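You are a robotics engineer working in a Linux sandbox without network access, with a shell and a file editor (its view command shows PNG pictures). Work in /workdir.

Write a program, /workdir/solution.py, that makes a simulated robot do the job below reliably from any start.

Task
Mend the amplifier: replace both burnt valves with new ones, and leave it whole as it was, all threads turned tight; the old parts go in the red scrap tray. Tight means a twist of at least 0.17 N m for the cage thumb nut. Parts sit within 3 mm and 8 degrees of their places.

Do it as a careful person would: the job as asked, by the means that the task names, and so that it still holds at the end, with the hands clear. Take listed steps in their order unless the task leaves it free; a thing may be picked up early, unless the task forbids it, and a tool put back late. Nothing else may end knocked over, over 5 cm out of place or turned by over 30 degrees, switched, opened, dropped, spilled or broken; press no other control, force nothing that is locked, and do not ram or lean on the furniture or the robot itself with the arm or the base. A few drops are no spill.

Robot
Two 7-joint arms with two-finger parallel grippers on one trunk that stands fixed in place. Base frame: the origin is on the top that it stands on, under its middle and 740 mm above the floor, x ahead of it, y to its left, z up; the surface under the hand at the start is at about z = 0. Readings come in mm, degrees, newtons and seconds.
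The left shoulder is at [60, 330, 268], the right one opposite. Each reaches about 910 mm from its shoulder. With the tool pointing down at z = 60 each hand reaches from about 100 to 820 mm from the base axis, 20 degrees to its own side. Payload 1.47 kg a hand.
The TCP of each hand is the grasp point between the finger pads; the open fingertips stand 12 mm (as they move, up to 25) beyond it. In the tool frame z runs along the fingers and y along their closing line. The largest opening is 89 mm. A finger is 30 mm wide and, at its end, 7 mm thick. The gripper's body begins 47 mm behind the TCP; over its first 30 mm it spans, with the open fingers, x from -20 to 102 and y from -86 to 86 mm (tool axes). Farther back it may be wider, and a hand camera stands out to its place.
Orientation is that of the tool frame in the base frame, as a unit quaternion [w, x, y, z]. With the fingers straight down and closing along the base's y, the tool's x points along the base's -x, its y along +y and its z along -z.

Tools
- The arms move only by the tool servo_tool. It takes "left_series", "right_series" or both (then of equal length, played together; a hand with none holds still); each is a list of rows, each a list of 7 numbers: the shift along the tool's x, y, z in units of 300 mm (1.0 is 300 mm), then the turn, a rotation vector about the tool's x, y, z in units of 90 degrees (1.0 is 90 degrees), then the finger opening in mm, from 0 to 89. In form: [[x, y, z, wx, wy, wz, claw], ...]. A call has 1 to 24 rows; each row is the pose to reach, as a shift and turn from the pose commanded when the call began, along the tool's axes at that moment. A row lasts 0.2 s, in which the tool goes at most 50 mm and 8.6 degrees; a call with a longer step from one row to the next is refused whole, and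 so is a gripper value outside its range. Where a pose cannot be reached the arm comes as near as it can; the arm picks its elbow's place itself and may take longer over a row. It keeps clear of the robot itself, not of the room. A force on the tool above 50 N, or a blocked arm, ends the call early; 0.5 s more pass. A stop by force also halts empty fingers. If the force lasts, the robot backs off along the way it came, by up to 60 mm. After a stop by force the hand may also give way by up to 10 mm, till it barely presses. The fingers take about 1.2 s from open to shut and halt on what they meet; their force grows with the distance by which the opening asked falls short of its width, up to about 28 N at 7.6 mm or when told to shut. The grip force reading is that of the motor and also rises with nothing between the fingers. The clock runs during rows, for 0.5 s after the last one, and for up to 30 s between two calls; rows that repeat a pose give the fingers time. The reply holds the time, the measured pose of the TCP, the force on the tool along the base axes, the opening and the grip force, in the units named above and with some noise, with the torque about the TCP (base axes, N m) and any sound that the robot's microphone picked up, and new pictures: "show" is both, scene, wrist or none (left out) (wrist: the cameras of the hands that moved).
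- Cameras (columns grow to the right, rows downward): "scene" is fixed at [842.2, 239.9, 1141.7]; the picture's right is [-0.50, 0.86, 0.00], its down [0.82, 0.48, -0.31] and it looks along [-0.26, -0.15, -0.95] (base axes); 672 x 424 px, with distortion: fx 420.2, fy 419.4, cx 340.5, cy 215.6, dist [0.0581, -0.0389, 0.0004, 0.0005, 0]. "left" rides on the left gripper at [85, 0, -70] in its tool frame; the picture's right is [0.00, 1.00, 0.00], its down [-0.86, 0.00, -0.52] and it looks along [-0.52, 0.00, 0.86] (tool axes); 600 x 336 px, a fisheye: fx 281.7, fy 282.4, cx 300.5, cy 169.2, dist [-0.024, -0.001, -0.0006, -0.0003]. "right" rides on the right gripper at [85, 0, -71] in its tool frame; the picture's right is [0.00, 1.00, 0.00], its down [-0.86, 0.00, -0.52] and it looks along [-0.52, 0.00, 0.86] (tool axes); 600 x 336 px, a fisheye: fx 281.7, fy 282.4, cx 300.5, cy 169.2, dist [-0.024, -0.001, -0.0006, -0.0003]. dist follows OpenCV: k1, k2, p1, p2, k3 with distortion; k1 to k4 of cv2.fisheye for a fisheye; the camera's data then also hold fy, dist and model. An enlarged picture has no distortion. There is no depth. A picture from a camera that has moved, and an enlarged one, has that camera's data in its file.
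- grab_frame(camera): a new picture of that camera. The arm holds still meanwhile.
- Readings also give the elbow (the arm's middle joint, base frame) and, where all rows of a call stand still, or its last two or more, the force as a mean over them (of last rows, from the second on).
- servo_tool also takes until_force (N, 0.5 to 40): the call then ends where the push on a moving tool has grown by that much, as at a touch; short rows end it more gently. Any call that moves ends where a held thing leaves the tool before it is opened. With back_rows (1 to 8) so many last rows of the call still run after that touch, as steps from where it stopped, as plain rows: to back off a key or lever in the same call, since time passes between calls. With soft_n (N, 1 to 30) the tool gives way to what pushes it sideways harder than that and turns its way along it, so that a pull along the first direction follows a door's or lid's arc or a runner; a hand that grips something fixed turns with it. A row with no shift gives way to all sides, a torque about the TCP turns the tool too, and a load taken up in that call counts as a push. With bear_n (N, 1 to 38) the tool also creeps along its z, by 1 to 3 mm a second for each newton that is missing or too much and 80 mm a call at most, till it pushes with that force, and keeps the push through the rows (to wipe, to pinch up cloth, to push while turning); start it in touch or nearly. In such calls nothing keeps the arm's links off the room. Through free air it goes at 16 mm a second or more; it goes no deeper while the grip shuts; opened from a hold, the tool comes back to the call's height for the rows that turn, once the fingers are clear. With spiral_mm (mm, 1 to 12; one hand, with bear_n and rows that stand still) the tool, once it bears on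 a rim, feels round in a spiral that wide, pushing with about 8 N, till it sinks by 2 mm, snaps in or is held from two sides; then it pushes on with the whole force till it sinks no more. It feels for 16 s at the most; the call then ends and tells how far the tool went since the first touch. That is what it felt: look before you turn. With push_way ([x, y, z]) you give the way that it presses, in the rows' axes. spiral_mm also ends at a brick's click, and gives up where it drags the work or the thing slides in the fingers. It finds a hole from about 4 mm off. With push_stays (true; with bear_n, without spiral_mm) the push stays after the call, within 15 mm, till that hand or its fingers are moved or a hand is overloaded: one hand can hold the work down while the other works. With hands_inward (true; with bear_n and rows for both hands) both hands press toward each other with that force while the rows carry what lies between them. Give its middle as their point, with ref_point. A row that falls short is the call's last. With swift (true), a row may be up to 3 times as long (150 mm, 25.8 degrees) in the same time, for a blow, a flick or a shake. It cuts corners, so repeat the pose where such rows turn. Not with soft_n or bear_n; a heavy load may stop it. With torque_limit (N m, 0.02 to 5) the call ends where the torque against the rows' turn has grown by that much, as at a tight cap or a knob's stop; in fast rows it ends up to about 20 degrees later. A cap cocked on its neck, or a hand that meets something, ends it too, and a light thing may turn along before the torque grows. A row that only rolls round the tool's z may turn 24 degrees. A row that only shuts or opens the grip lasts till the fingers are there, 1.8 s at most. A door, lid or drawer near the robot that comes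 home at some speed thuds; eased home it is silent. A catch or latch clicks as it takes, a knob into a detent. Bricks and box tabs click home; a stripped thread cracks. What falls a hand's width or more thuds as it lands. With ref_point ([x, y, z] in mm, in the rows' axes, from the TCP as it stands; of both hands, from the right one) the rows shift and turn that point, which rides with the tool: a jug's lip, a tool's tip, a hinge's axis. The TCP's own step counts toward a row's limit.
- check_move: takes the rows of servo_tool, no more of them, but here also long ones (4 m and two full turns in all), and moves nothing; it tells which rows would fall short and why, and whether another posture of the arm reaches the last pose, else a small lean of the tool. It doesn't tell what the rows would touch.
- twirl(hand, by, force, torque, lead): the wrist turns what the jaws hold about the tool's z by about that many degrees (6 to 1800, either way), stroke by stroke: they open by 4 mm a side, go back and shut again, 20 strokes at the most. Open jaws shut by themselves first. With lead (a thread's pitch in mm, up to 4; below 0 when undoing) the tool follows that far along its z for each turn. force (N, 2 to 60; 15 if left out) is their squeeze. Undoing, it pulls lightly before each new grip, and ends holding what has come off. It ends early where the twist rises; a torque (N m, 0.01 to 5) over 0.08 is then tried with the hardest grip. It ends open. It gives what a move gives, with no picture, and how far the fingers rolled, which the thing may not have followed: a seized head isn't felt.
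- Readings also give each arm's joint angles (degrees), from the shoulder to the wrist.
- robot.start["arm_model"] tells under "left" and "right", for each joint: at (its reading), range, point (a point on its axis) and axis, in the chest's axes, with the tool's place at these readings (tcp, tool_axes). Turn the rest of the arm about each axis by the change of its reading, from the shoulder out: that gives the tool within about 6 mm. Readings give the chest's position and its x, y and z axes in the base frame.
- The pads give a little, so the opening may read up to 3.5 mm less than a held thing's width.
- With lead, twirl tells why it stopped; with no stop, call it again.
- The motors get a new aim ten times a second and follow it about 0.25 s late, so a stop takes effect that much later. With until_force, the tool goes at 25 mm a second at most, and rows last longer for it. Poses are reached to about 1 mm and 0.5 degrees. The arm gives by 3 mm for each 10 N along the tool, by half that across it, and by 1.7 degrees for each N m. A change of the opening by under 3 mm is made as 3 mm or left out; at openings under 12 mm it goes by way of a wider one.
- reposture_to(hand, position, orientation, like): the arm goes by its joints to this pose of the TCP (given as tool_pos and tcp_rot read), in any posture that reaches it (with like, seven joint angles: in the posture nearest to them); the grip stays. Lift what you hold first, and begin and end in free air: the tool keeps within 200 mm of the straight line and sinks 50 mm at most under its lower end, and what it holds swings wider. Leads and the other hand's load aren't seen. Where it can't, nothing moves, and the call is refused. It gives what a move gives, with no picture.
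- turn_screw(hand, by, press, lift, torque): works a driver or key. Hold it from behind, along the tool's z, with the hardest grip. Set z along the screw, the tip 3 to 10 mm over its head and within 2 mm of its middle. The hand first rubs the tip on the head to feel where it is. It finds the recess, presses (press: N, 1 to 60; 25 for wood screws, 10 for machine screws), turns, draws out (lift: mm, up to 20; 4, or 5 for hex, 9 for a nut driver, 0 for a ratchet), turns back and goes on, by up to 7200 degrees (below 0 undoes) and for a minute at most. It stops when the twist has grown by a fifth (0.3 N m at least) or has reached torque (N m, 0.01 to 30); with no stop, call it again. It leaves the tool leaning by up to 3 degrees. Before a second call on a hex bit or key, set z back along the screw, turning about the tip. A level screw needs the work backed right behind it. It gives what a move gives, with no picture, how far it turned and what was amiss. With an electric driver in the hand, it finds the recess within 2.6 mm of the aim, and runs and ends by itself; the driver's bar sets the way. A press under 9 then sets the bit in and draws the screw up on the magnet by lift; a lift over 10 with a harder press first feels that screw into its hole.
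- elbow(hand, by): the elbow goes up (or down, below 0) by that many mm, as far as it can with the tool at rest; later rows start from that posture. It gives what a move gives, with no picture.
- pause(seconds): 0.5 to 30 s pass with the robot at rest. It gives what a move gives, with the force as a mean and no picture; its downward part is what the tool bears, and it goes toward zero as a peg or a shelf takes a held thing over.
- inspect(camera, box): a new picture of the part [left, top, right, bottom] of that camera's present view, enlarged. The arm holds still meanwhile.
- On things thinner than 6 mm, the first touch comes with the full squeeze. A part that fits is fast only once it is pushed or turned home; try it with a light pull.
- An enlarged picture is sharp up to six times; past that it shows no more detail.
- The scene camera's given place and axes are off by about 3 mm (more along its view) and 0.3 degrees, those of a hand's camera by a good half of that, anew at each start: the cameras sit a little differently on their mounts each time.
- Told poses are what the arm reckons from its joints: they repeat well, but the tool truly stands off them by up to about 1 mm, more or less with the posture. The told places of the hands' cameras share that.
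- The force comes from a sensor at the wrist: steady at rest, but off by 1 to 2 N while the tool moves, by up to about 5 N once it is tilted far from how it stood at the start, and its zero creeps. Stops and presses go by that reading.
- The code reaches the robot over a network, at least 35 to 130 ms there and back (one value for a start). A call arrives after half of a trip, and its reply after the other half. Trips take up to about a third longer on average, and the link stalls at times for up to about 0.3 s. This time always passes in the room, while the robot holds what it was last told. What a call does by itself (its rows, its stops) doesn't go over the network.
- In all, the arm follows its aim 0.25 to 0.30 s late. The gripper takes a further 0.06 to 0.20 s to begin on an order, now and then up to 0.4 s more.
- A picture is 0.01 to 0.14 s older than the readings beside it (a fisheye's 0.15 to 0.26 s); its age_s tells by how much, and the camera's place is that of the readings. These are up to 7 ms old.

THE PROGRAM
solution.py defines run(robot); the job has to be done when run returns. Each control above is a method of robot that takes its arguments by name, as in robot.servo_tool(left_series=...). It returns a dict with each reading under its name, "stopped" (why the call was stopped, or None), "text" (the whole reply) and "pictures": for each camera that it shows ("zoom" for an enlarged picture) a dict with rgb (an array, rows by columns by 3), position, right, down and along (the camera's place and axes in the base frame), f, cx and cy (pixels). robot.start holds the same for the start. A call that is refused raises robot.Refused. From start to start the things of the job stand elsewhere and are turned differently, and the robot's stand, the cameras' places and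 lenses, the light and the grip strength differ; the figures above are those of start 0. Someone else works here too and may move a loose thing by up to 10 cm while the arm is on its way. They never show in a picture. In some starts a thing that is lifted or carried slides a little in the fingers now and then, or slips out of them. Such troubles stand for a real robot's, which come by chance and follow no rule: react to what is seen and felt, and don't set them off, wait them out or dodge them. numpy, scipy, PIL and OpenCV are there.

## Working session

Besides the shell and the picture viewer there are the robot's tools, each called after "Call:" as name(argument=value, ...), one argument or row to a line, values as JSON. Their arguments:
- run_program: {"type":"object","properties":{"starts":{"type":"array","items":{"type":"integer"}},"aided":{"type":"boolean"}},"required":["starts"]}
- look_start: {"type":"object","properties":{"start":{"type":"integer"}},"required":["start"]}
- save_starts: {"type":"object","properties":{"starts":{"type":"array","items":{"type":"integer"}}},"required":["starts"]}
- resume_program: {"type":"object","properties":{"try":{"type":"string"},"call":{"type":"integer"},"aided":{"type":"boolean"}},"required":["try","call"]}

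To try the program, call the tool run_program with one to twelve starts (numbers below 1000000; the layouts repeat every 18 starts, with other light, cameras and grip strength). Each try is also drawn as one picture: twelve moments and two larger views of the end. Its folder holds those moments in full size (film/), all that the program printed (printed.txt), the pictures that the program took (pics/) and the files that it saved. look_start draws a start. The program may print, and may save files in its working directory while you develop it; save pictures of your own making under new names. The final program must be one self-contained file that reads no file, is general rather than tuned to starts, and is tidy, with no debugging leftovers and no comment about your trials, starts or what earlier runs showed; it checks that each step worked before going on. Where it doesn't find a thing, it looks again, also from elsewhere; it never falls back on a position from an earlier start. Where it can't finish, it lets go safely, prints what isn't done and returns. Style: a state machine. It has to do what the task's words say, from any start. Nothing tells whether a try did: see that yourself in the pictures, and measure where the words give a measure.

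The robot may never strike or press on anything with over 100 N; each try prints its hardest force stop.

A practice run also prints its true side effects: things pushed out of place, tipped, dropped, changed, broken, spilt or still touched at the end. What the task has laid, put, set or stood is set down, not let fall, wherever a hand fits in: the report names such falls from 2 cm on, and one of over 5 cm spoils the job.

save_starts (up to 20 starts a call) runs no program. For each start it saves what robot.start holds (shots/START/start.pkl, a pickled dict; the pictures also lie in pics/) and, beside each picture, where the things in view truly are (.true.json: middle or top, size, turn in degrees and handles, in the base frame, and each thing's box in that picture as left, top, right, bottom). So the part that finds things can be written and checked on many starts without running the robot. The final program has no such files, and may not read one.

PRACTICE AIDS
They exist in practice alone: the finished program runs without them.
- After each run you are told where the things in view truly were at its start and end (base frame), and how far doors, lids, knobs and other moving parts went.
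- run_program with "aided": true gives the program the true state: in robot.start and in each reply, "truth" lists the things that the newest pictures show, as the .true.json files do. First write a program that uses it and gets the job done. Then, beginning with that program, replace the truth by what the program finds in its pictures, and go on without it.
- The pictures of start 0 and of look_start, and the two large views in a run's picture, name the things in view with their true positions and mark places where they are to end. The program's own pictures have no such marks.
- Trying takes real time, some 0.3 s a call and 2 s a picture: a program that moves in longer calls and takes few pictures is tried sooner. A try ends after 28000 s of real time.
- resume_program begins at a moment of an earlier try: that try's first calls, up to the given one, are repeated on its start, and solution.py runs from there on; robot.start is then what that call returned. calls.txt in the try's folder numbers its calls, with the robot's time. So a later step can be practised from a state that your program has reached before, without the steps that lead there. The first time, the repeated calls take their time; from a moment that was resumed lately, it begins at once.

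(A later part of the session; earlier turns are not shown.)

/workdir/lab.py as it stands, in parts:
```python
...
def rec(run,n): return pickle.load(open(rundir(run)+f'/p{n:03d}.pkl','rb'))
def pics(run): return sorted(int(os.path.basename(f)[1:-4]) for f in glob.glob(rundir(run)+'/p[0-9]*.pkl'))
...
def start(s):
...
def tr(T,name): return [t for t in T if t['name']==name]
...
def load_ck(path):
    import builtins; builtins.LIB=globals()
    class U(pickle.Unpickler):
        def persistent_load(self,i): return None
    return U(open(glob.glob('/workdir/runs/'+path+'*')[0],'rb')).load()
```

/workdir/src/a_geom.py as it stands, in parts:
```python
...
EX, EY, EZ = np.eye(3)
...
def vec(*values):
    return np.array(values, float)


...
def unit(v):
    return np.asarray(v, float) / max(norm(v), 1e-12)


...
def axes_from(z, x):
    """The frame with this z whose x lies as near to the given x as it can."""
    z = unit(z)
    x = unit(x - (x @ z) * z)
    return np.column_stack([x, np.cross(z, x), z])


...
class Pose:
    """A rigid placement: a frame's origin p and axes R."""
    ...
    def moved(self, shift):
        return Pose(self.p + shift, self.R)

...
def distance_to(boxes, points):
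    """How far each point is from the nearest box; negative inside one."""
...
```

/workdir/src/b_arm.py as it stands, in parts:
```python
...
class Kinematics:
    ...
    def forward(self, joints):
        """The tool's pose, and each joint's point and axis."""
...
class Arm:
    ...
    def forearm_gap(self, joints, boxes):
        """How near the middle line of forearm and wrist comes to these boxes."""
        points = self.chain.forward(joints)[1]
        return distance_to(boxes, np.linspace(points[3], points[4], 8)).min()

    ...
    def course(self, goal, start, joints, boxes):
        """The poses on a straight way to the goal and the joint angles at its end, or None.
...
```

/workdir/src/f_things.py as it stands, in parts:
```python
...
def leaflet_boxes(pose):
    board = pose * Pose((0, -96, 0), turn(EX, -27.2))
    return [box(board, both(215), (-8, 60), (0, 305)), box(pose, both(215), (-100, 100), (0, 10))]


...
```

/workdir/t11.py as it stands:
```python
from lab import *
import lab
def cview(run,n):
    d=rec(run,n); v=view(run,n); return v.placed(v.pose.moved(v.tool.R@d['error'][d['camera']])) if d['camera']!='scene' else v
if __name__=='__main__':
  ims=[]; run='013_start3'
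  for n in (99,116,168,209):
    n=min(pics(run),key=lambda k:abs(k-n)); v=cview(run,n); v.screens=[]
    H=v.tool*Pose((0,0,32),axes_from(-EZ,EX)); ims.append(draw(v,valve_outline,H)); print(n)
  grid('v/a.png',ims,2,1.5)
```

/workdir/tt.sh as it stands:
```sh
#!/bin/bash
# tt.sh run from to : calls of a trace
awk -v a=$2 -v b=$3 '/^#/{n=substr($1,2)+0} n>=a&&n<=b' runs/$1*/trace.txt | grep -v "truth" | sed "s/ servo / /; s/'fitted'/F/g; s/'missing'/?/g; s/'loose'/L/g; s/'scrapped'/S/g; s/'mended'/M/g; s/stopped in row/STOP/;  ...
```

View /workdir/runs/022_start89/film.png

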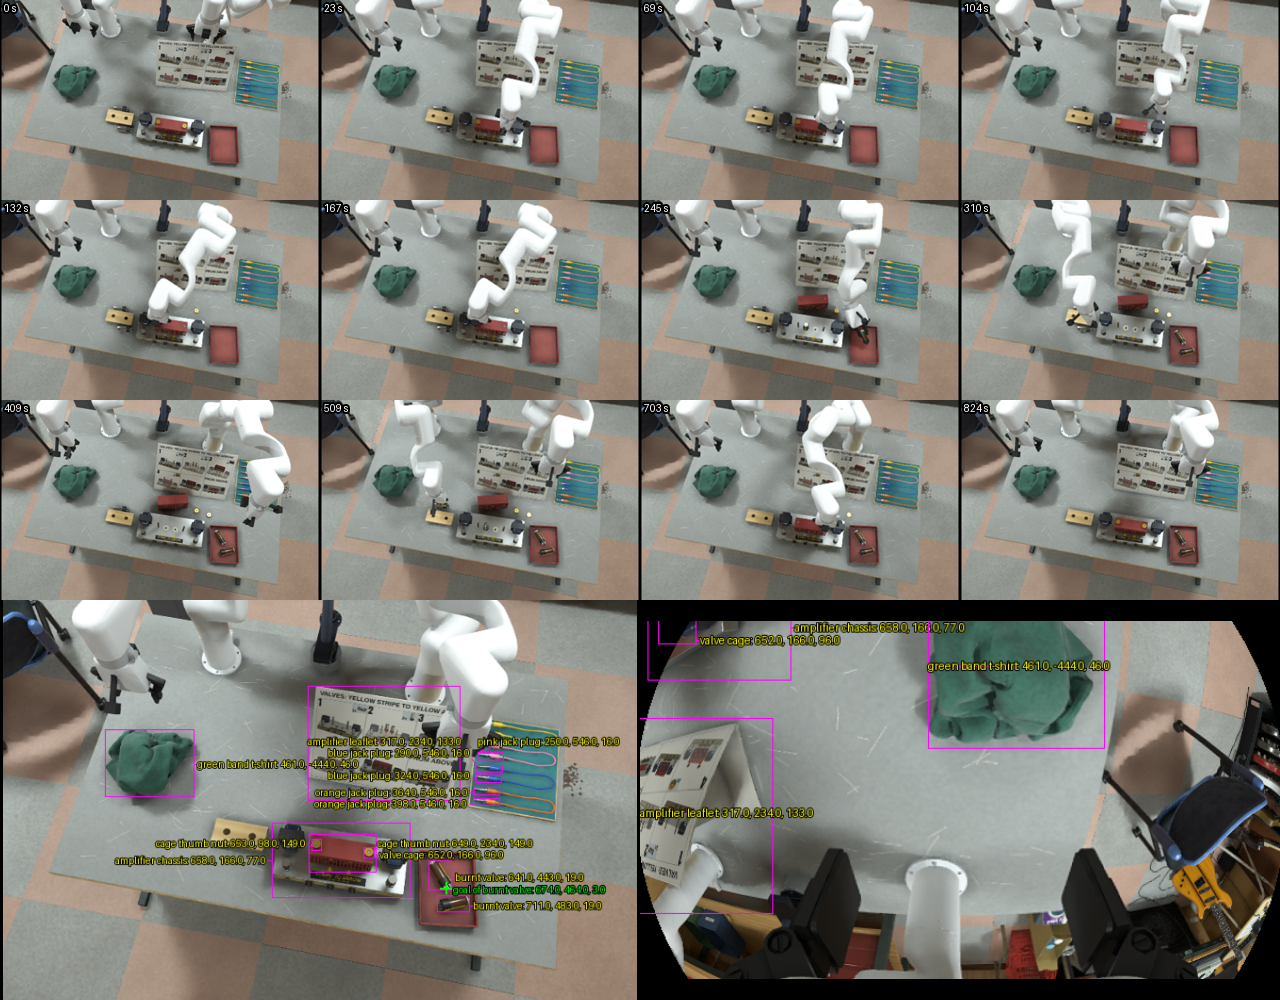

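```bash
cd /workdir; grep -o "^#[0-9]*.*hardest press[^N]*N" runs/022_start89/trace.txt | awk '{k=$(NF-1); if(k!=p) print; p=k}' | cut -c1-220; grep -l "hardest press" runs/*/trace.txt; n=$(grep -m1 "hardest press" runs/022_start89/trace.txt | grep -o "^#[0-9]*" | tr -d '#'); ./tt.sh 022_start89 $((n-4)) $((n+3)) 170; cat > t23.py <<'EOF'
from t11 import *
job,st=load_ck('022_start89/ck_104'); print(job.room.leaflet.p,job.room.leaflet.yaw)
for n in pics('022_start89'):
    if 60<n<115:
        s=rec('022_start89',n)['state']; j=np.array(s['left_joint angles']); pts=job.left.chain.forward(j)[1]
        print(n,j.round(),s['left_tool_pos'],s['left_elbow'],round(job.left.forearm_gap(j,leaflet_boxes(job.room.leaflet))))
print(pts.round())
EOF
python3 t23.py
```

```text
#130 t=283.1 (4r) servo l[6] [711.8,491.3,47.7] F[-0.6,0.2,1.7] T[0.27,0.05,0.02] op 28.8/28.3 j7 -125.1 until_force=2.5 the left upper arm leant on something, up to 45 N hardest press of base, trunk or arm so far: 44 N
runs/022_start89/trace.txt
#126 t=274.9 (9r) l[15] [653.4,446.7,237.8] F[0.1,0.2,-0.4] T[-0.04,0.02,-0.01] op 28.8/27.4 j7 -6.5
#127 t=274.9 (1r) inspe left
     fit see_tray tray_outline sup 0.64 seen 0.91 moved [0.1, 0.1, 0.0] 0.1deg -> [676.4,450.6,-0.0] yaw 97.8 z[0.0,-0.0,1.0]
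#128 t=280.1 (13r) l[20] [710.5,489.8,75.9] F[-0.4,0.0,2.1] T[0.34,0.08,0.02] op 28.8/28.2 j7 -123.6 the left upper arm leant on something, up to 21 N
#129 t=281.2 (2r) l[2] [711.2,490.3,63.1] F[-0.7,0.1,2.1] T[0.32,0.06,0.05] op 28.8/28.0 j7 -124.1 the left upper arm leant on something, up to 28 N
#130 t=283.1 (4r) l[6] [711.8,491.3,47.7] F[-0.6,0.2,1.7] T[0.27,0.05,0.02] op 28.8/28.3 j7 -125.1 until_force=2.5 the left upper arm leant on something, up to 45 N harde
#131 t=284.4 (3r) l[1] [711.2,490.1,47.5] F[-0.4,0.5,2.4] T[0.28,0.07,-0.01] op 42.4/0.1 j7 -125.0 the left upper arm leant on something, up to 34 N hardest press of base
#132 t=285.7 (3r) l[3] [695.0,526.2,65.5] F[-0.6,0.2,2.4] T[0.29,0.06,0.03] op 42.4/0.1 j7 -123.8 the left upper arm leant on something, up to 31 N hardest press of base,
== check_tray (call 132) real 777s [L, L, L, S, S, ?, ?]
#133 t=289.0 (5r) l[13] [654.1,446.7,236.0] F[0.3,0.3,0.0] T[-0.05,0.03,-0.01] op 88.8/0.0 j7 -6.0 hardest press of base, trunk or arm so far: 44 N
[276. 234.   0.] 97.0
73 [ 40.  37. -28.  74.  17.  73. 165.] [651.4, 97.7, 199.4] [239.2, 210.0, 472.9] 198
80 [ 19.  30.  -5.  82.   3.  68. -75.] [650.6, 166.8, 195.4] [241.0, 272.0, 497.0] 221
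89 [ 20.  28.  -6.  75.   3.  77. -74.] [649.9, 167.1, 253.0] [235.9, 272.0, 501.1] 226
96 [ 16.  28.  -3.  85.   2.  67. -76.] [649.6, 193.3, 191.0] [238.1, 284.1, 501.8] 224
105 [ 14.  27.  -2.  78.   1.  76. -76.] [649.1, 192.9, 247.7] [233.0, 286.9, 506.0] 231
107 [  6.  27. -23.  82.  10.  74.  -6.] [648.1, 443.9, 237.6] [236.9, 331.2, 507.0] 233
114 [  6.  27. -23.  82.  11.  74.  -7.] [647.6, 445.5, 237.6] [236.9, 331.1, 507.0] 233
[[ 60. 330. 268.]
 [ 60. 330. 268.]
 [192. 315. 529.]
 [237. 331. 507.]
 [575. 423. 485.]
 [575. 423. 485.]
 [648. 446. 388.]]
```

```bash
cd /workdir; grep -h -o "the [a-z]* [a-z ]*leant on something, up to [0-9]*" runs/*/trace.txt | sed 's/, up.*//' | sort | uniq -c; grep -l leant runs/*/trace.txt; cat > t23.py <<'EOF'
from t11 import *
job,st=load_ck('022_start89/ck_124'); h=job.left; room=job.room
s=rec('022_start89',127)['state']; job.link.latest.update(s); h.aim=h.pose
z=unit(vec(711.2,490.1,47.5)-vec(695.0,526.2,65.5)); print(z)
L=leaflet_boxes(room.leaflet)
for x in (EZ,-EZ):
  goal=Pose((711.8,491.3,47.7),axes_from(z,x)); j=h.joints
  c=h.course(goal.moved(EZ*150),h.aim,j,[])
  if c:
    c=h.course(goal,goal.moved(EZ*150),c[1],[]); j=c[1]; pts=h.chain.forward(j)[1]
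    print(j.round(),pts[[2,3,4]].round(),[round(distance_to(L,np.linspace(pts[a],pts[b],8)).min()) for a,b in((0,2),(2,3),(3,4))])
for run in ('022_start89','022_start60','019_start85','018_start85'):
    job,st=load_ck(sorted(glob.glob(f'runs/{run}/ck_*fetch*'))[0][5:]); L=leaflet_boxes(job.room.leaflet); out=[]
    for n in pics(run):
        j=np.array(rec(run,n)['state']['left_joint angles']); pts=job.left.chain.forward(j)[1]
        out.append([round(distance_to(L,np.linspace(pts[a],pts[b],8)).min()) for a,b in((0,2),(2,3),(3,4))])
    print(run,np.min(out,0))
for n in range(18):
    d,V,T=start(n); t=tr(T,'amplifier leaflet'); print(n,t and t[0]['centre'],end=' ')
EOF
python3 t23.py
```

```text
     11 the left upper arm leant on something
      1 the left wrist leant on something
      5 the right upper arm leant on something
runs/013_start3/trace.txt
runs/016_start67/trace.txt
runs/019_start85/trace.txt
runs/022_start60/trace.txt
runs/022_start89/trace.txt
[ 0.37266991 -0.83045579 -0.41407768]
[ -37.   66.    9.   63.   58.   77. -126.] [[273. 491. 388.]
 [295. 497. 341.]
 [571. 654. 191.]] [70, 118, 118]
[-29.  66.  -7.  62.  71.  84.  51.] [[295. 458. 388.]
 [311. 474. 340.]
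 [574. 654. 193.]] [66, 121, 121]
022_start89 [102 138 138]
022_start60 [ 94 209 161]
019_start85 [134 237 101]
018_start85 [109 160 160]
0 [263.0, 140.0, 133.0] 1 [281.0, 25.0, 133.0] 2 [213.0, -21.0, 133.0] 3 [217.0, -18.0, 133.0] 4 [281.0, -77.0, 133.0] 5 [236.0, 110.0, 133.0] 6 [221.0, 31.0, 133.0] 7 [226.0, 91.0, 133.0] 8 [167.0, 6.0, 133.0] 9 [269.0, 163.0, 133.0] 10 [231.0, 126.0, 133.0] 11 [222.0, 22.0, 133.0] 12 [274.0, 146.0, 133.0] 13 [220.0, 0.0, 133.0] 14 [269.0, 104.0, 133.0] 15 [219.0, 76.0, 133.0] 16 [234.0, 44.0, 133.0] 17 [278.0, 229.0, 133.0] 
```

```bash
cd /workdir; for r in 013_start3 019_start85 022_start60; do grep -B1 "leant" runs/$r/trace.txt | cut -c1-210 | sed 's/F\[.*op/op/' | head -12; echo; done; grep -A0 "^==" runs/022_start60/trace.txt | cut -c1-40 | sed -n 10,22p | tr '\n' ' '
```

```text
#144 t=315.7 (1r) inspe right
#145 t=318.5 (4r) servo r[10] [822.5,-367.0,163.6] op 88.8/0.1 j7 64.1 the right upper arm leant on something, up to 13 N
--
      fit_loose_valve ['0.01 [840.0,-377.5,32.3] yaw 12.0 z[-0.766,-0.191,0.614]', '-0.02 [836.3,-392.9,16.6] yaw -151.6 z[-0.884,-0.456,-0.1]']
#147 t=324.6 (9r) servo r[12] [539.1,-202.4,169.2] op 88.8/0.1 j7 -72.7 the right upper arm leant on something, up to 7 N

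== pick_up (call 158) real 905s ['loose', 'loose', 'loose', 'scrapped', 'scrapped', 'loose', 'loose']
#159 t=326.6 (10r) servo r[8] [688.7,-254.5,90.1] op 54.9/0.0 j7 95.7 the right upper arm leant on something, up to 4 N
--
#161 t=327.8 (3r) servo r[1] [688.7,-254.5,90.1] op 46.0/0.1 j7 95.6
#162 t=328.6 (3r) servo r[1] [689.6,-254.2,91.4] op 46.0/0.0 j7 95.3 the right upper arm leant on something, up to 5 N

     fit see_tray tray_outline sup 1.00 seen 0.91 moved [0.1, -0.3, 0.0] 0.1deg -> [615.0,373.0,-0.0] yaw 95.9 z[0.0,0.0,1.0]
#125 t=270.9 (15r) servo l[20] [662.1,403.6,78.9] op 28.7/27.3 j7 -135.9 the left upper arm leant on something, up to 19 N
#126 t=271.9 (2r) servo l[2] [662.1,402.9,65.6] op 28.7/28.1 j7 -136.8 the left upper arm leant on something, up to 18 N
#127 t=273.7 (4r) servo l[6] [662.3,403.6,48.7] opped in row 6 (left hand): FORCE
#128 t=275.0 (4r) servo l[1] [662.4,404.1,48.3] op 42.3/0.2 j7 -137.5 the left upper arm leant on something, up to 20 N
#129 t=276.2 (3r) servo l[3] [658.1,441.6,71.1] op 42.3/0.0 j7 -135.8 the left upper arm leant on something, up to 24 N
== check_tray (call 129) real 777s ['loose', 'loose', 'loose', 'scrapped', 'scrapped', 'missing', 'missing']
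#130 t=279.4 (5r) servo l[13] [592.5,371.1,237.5] op 88.4/0.0 j7 -11.1 the left upper arm leant on something, up to 23 N

-- == park (call 70) real 523s ['loose', 'h -- == lift_cage (call 77) real 562s ['loose -- == park (call 87) real 597s ['loose', 'l -- == pull_valve (call 94) real 627s ['loos -- == scrap (call 103) real 657s ['loose',  -- == check_tray (call 111) real 697s ['loo -- 
```

```bash
cd /workdir; ls; wc -l src/*.py
```

```text
__pycache__
dbg.py
ed.py
lab.py
m1.py
m2.py
m3.py
m4.py
m5.py
m6.py
m_a.txt
m_b.txt
mk.sh
mock.py
mocks.sh
mont.py
old
pics
pk.py
runs
shots
solution.py
src
start0
sumtruth.py
t1.py
t10.py
t11.py
t12.py
t13.py
t14.py
t15.py
t16.py
t17.py
t18.py
t19.py
t2.py
t20.py
t21.py
t22.py
t23.py
t3.py
t4.py
t5.py
t6.py
t7.py
t8.py
t9.py
ts.sh
tt.sh
v
   148 src/a_geom.py
   236 src/b_arm.py
    70 src/base0.py
   136 src/c_view.py
   191 src/d_fit.py
    91 src/dev.py
    19 src/e1.py
     3 src/e10.py
     3 src/e11.py
     3 src/e12.py
    29 src/e13.py
    22 src/e2.py
    31 src/e3.py
    25 src/e4.py
    57 src/e5.py
    39 src/e6.py
    25 src/e7.py
    17 src/e8.py
    32 src/e9.py
    79 src/e_plan.py
   218 src/f_things.py
   165 src/g_room.py
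   447 src/h_hand.py
   645 src/i_job.py
  2731 total
```

```bash
cd /workdir; cat src/a_geom.py src/b_arm.py
```

```text
"""Mends the amplifier: takes off the thumb nuts and the cage, scraps the two burnt valves, plugs in the new ones
with their stripes to the arrows, and puts the cage back under tight nuts.

Lengths are in mm, angles in degrees, forces in N. Things are found roughly by their colours and then exactly by
fitting their outlines to pictures. The state machine is the class Job, at the end."""

import collections
import copy
import functools
import itertools
import math

import cv2
import numpy as np
from scipy import ndimage, spatial
from scipy.spatial.transform import Rotation

EX, EY, EZ = np.eye(3)
DOWN = np.diag([-1.0, 1.0, -1.0])
HANDS = ("left", "right")


# ---------------------------------------------------------------- geometry

def vec(*values):
    return np.array(values, float)


def norm(v):
    return float(np.linalg.norm(v))


def unit(v):
    return np.asarray(v, float) / max(norm(v), 1e-12)


def wrap(degrees, period=360.0):
    return (degrees + period / 2) % period - period / 2


def turn(axis, degrees):
    return Rotation.from_rotvec(unit(axis) * math.radians(degrees)).as_matrix()


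def rotvec(R):
    return Rotation.from_matrix(R).as_rotvec(degrees=True)


def from_rotvec(w):
    return Rotation.from_rotvec(w, degrees=True).as_matrix()


def heading(v):
    return math.degrees(math.atan2(v[1], v[0]))


def level(degrees):
    return vec(math.cos(math.radians(degrees)), math.sin(math.radians(degrees)), 0)


def angle_between(a, b):
    return math.degrees(math.acos(np.clip(unit(a) @ unit(b), -1, 1)))


def axes_from(z, x):
    """The frame with this z whose x lies as near to the given x as it can."""
    z = unit(z)
    x = unit(x - (x @ z) * z)
    return np.column_stack([x, np.cross(z, x), z])


def pointing_down(camera_side, lean=0.0):
    """Tool axes with the camera at that heading; a lean swings the fingers toward the camera's side."""
    return axes_from(-EZ, level(camera_side)) @ turn(EY, lean)


class Pose:
    """A rigid placement: a frame's origin p and axes R."""

    def __init__(self, p, R):
        self.p, self.R = np.array(p, float), np.array(R, float)

    def __mul__(self, other):
        return Pose(self.p + self.R @ other.p, self.R @ other.R)

    def __call__(self, points):
        return np.asarray(points, float) @ self.R.T + self.p

    def inverse(self):
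        return Pose(-self.R.T @ self.p, self.R.T)

    def moved(self, shift):
        return Pose(self.p + shift, self.R)

    def advanced(self, distance):
        return self.moved(self.R[:, 2] * distance)

    def toward(self, other, share):
        w = rotvec(self.R.T @ other.R)
        return Pose(self.p + share * (other.p - self.p), self.R @ from_rotvec(share * w))

    def gap(self, other):
        return norm(other.p - self.p), norm(rotvec(self.R.T @ other.R))

    @property
    def yaw(self):
        return heading(self.R[:, 0])


def flat_pose(x, y, yaw, z=0.0):
    return Pose([x, y, z], turn(EZ, yaw))


# A box is a (pose, low corner, high corner).

def box(pose, xs, ys, zs):
    return pose, vec(min(xs), min(ys), min(zs)), vec(max(xs), max(ys), max(zs))


def rod(a, b, radius):
    way = b - a
    return box(Pose(a, axes_from(way, np.cross(way, EZ + 0.01 * EX))), (-radius, radius), (-radius, radius),
               (-radius / 2, norm(way) + radius / 2))


def hidden_by(boxes, eye, points):
    """Which points lie behind one of the boxes, seen from the eye."""
    hidden = np.zeros(points.shape[:-1], bool)
    for pose, low, high in boxes:
        inverse = pose.inverse()
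        start = inverse(eye)
        way = inverse(points) - start
        way[np.abs(way) < 1e-9] = 1e-9
        a, b = (low - start) / way, (high - start) / way
        enter, leave = np.minimum(a, b).max(-1), np.maximum(a, b).min(-1)
        hidden |= (enter < leave) & (enter < 1) & (leave > 0)
    return hidden


def distance_to(boxes, points):
    """How far each point is from the nearest box; negative inside one."""
    nearest = np.full(points.shape[:-1], np.inf)
    for pose, low, high in boxes:
        beyond = np.abs(pose.inverse()(points) - (low + high) / 2) - (high - low) / 2
        nearest = np.minimum(nearest, np.linalg.norm(np.maximum(beyond, 0), axis=-1) + np.minimum(beyond.max(-1), 0))
    return nearest


# ---------------------------------------------------------------- arms

class Setback(Exception):
    """A step did not work."""


class Kinematics:
    """One arm's joint chain, from the model that the robot gives at the start."""

    def __init__(self, model, chest):
        self.rest = np.array(model["at"], float)
        self.low, self.high = np.array(model["range"], float).T
        self.points = chest(model["point"])
        self.axes = np.array([unit(chest.R @ a) for a in model["axis"]])
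        u, _, vt = np.linalg.svd(chest.R @ np.array(model["tool_axes"]).T)
        self.tool = Pose(chest(model["tcp"]), u @ vt)
        self.shoulder = self.points[0]

    def forward(self, joints):
        """The tool's pose, and each joint's point and axis."""
        turns = Rotation.from_rotvec(self.axes * np.radians(joints - self.rest)[:, None]).as_matrix()
        p, R = np.zeros(3), np.eye(3)
        points, axes = np.empty((7, 3)), np.empty((7, 3))
        for i in range(7):
            points[i], axes[i] = p + R @ self.points[i], R @ self.axes[i]
            R = R @ turns[i]
            p = points[i] - R @ self.points[i]
        return Pose(p, R) * self.tool, points, axes

    def solve(self, pose, seed, margin=4.0):
        """Joint angles near the seed, the elbow a little higher, that reach the pose; or None.

        The last joint is left free."""
        joints = np.array(seed, float)
        low, high = np.r_[self.low[:6] + margin, -720], np.r_[self.high[:6] - margin, 720]
        joints[2] -= 0.1 * wrap(joints[2], 180)
        for _ in range(40):
            tool, points, axes = self.forward(joints)
            error = np.r_[(pose.p - tool.p) / 300, np.radians(rotvec(pose.R @ tool.R.T))]
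            if norm(error) < 3e-3:
                return joints
            J = np.vstack([np.cross(axes, tool.p - points).T / 300, axes.T])
            error *= min(1.0, 0.4 / norm(error))
            for _ in range(2):
                step = J.T @ np.linalg.solve(J @ J.T + (1e-4 + 0.02 * norm(error)) * np.eye(6), error)
                J = J * (np.where(step > 0, high - joints, joints - low) > 0.01)
            joints = np.clip(joints + np.degrees(step), low, high)
        return None


def fingertip(opening):
    """How far the fingertips stand beyond the TCP."""
    return math.sqrt(55 ** 2 - (opening / 2 - 9) ** 2) - 29.3


def gripper_points(opening):
    """Points on the skin of the gripper and its camera, in the tool frame."""
    pad, tip = opening / 2, fingertip(opening)
    finger = [(pad, tip), (pad + 3.5, tip), (pad, tip - 10), (pad, tip - 25)]
    finger += [(pad + 7 + 0.4 * back, tip - back) for back in (0, 2.5, 5, 8, 11, 15, 20, 28, 38, 50, 61)]
    points = [(x, side * y, z) for y, z in finger for side in (-1, 1) for x in (-15, -7.5, 0, 7.5, 15)]
    points += [(x, y * (pad + 41), -47) for x in (-20, -7, 7, 20) for y in np.linspace(-1, 1, 11)]
    points += [(38 * math.cos(a), 58 * math.sin(a), z) for a in np.arange(16) * math.pi / 8 for z in (-78, -115, -150)]
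    points += [(x, y, -47) for x in np.linspace(32, 102, 7) for y in (-26, -13, 0, 13, 26)]
    return np.array(points + [(102, y, z) for y in (-26, 0, 26) for z in (-70, -95)])


class Arm:
    """One hand: its readings, the pose it was last told, and its moves."""

    def __init__(self, link, side):
        self.link, self.side = link, side
        start = link.latest
        chest = Pose(start["chest position"], np.array(start["chest axes"]).T)
        self.chain = Kinematics(start["arm_model"][side], chest)
        self.aim = self.pose
        self.claw = min(89.0, self.opening)
        self.camera = self.load = None

    def reading(self, name):
        return np.array(self.link.latest[f"{self.side}_{name}"], float)

    @property
    def pose(self):
        w, x, y, z = self.reading("tcp_rot")
        return Pose(self.reading("tool_pos"), Rotation.from_quat([x, y, z, w]).as_matrix())

    @property
    def joints(self):
        return self.reading("joint angles")

    @property
    def force(self):
        return self.reading("wrist_force")

    @property
    def torque(self):
        return self.reading("wrist_torque")

    @property
    def opening(self):
        return float(self.reading("opening"))

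    def finger_boxes(self):
        tool, pad, tip = self.pose, self.opening / 2, fingertip(self.opening)
        return [item for side in (-1, 1) for item in (
            box(tool, (-16, 16), (side * (pad - 0.5), side * (pad + 10)), (tip - 40, tip + 1)),
            box(tool, (-18, 18), (side * (pad + 2), side * (pad + 38)), (-60, tip - 30)))]

    def shape(self, with_camera=True):
        """Boxes round the arm as it stands."""
        tool, points = self.pose, self.chain.forward(self.joints)[1]
        boxes = [rod(points[a], points[b], radius) for a, b, radius in ((0, 2, 68), (3, 4, 85), (4, 6, 56))]
        boxes += [rod(points[0] * (1, 1, 0), points[0], 65), box(tool, (-38, 38), (-60, 60), (-150, -55))]
        return boxes + self.finger_boxes() + ([box(tool, (30, 104), (-30, 30), (-120, -47))] if with_camera else [])

    def play(self, steps, **options):
        """Runs (pose, opening) rows. Returns why the call was stopped, or None."""
        for first in range(0, len(steps), 24):
            part, rows, roll = steps[first:first + 24], [], np.zeros(3)
            for pose, claw in part:
                shift = self.aim.inverse() * pose
                w = rotvec(shift.R)
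                if norm(w) > 1e-6 and norm(w - roll) > 180:
                    w = w - 360 * unit(w)
                roll = w
                rows.append([*map(float, shift.p / 300), *map(float, w / 90), float(claw)])
            stopped = self.link.call("servo_tool", **{f"{self.side}_series": rows}, **options)["stopped"]
            way = [self.aim] + [pose for pose, _ in part]
            self.aim, self.claw = part[-1]
            distance, angle = self.aim.gap(self.pose)
            if stopped and "row's line" in stopped:
                self.aim = self.nearest_on(way)
            elif stopped or distance > 15 or angle > 5 or "bear_n" in options:
                self.aim = self.pose
            if stopped:
                return stopped
        return None

    def nearest_on(self, way):
        """The pose on a chain of rows that is nearest to the measured one."""
        here = self.pose
        poses = [a.toward(b, share) for a, b in zip(way, way[1:]) for share in np.linspace(0, 1, 41)]
        return min(poses, key=lambda pose: math.hypot(*pose.gap(here)))

    def line(self, start, end, claw, step=45.0, twist=8.0):
        distance, angle = start.gap(end)
        count = max(1, math.ceil(distance / step), math.ceil(angle / twist))
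        return [(start.toward(end, k / count), claw) for k in range(1, count + 1)]

    def go(self, *poses, claw=None, step=45.0, twist=8.0, rest=0, **options):
        """Moves through the poses on straight lines."""
        claw = self.claw if claw is None else claw
        steps, start = [], self.aim
        for pose in poses:
            steps += self.line(start, pose, claw, step, twist)
            start = pose
        return self.play(steps + steps[-1:] * rest, **options)

    def forearm_gap(self, joints, boxes):
        """How near the middle line of forearm and wrist comes to these boxes."""
        points = self.chain.forward(joints)[1]
        return distance_to(boxes, np.linspace(points[3], points[4], 8)).min()

    def column_gap(self, pose):
        """How near the gripper and its camera come to the axis of the arm's own column."""
        corners = pose([(102, 0, -70), (0, 60, -100), (0, -60, -100), (-38, 0, -100)])
        return np.linalg.norm((corners - self.chain.shoulder)[:, :2], axis=1).min()

    def course(self, goal, start, joints, boxes):
        """The poses on a straight way to the goal and the joint angles at its end, or None.

        It rolls the way round that keeps the wrist off its stop, never lets the wrist straighten out, keeps the
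        forearm off the boxes and the gripper off the column."""
        swing = unit(np.cross(start.R[:, 2], goal.R[:, 2])) * angle_between(start.R[:, 2], goal.R[:, 2])
        roll = rotvec((from_rotvec(swing) @ start.R).T @ goal.R)[2]

        def way(twist):
            count = max(1, math.ceil(norm(goal.p - start.p) / 45), math.ceil(abs(twist) / 20 + norm(swing) / 10))
            return [Pose(start.p + s * (goal.p - start.p), from_rotvec(s * swing) @ start.R @ turn(EZ, s * twist))
                    for s in np.arange(1, count + 1) / count]

        least_bend, least_gap = min(18.0, joints[5]), min(95.0, self.forearm_gap(joints, boxes) - 3)
        for pose in way(roll)[-1::-2][::-1]:
            joints = self.chain.solve(pose, joints)
            if joints is None or joints[5] < least_bend or self.forearm_gap(joints, boxes) < least_gap:
                return None
        tool, _, axes = self.chain.forward(joints)
        roll += (wrap(joints[6]) - joints[6]) * np.sign(axes[6] @ tool.R[:, 2])
        joints[6] = wrap(joints[6])
        poses = way(roll)
        if abs(joints[6]) > self.chain.high[6] or min(map(self.column_gap, poses)) < min(110, self.column_gap(start) - 3):
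            return None
        return poses, joints

    def settle(self, goal, within=0.3, tries=3):
        """Trims the aim until the measured pose is the goal."""
        for _ in range(tries):
            here = self.pose
            distance, angle = here.gap(goal)
            if distance < within and angle < 0.3:
                break
            self.go(Pose(self.aim.p + goal.p - here.p, goal.R @ here.R.T @ self.aim.R))

    def grip(self, claw, rest=0):
        self.play([(self.aim, claw)] * (1 + rest))
        return self.opening

    def rolls(self, start, degrees, claw, advance=0.0, twist=23.5):
        count = max(1, math.ceil(abs(degrees) / twist))
        return [(start * Pose(EZ * advance * k / count, turn(EZ, degrees * k / count)), claw)
                for k in range(1, count + 1)]

    def roll_room(self):
        """How far the wrist can roll about the tool's z: (back, forth), the first one negative."""
        tool, _, axes = self.chain.forward(self.joints)
        ends = np.sign(axes[6] @ tool.R[:, 2]) * (vec(self.chain.low[6], self.chain.high[6]) - self.joints[6])
        return ends.min(), ends.max()


class Link:
    """The robot's controls, with the newest readings kept."""

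    def __init__(self, robot):
        self.robot, self.latest = robot, dict(robot.start)

    def call(self, control, **arguments):
        reply = getattr(self.robot, control)(**arguments)
        self.latest.update(reply)
        return reply

    def heard(self, sound):
        """Whether the last reply tells of that sound."""
        return sound in self.latest.get("text", "")
```

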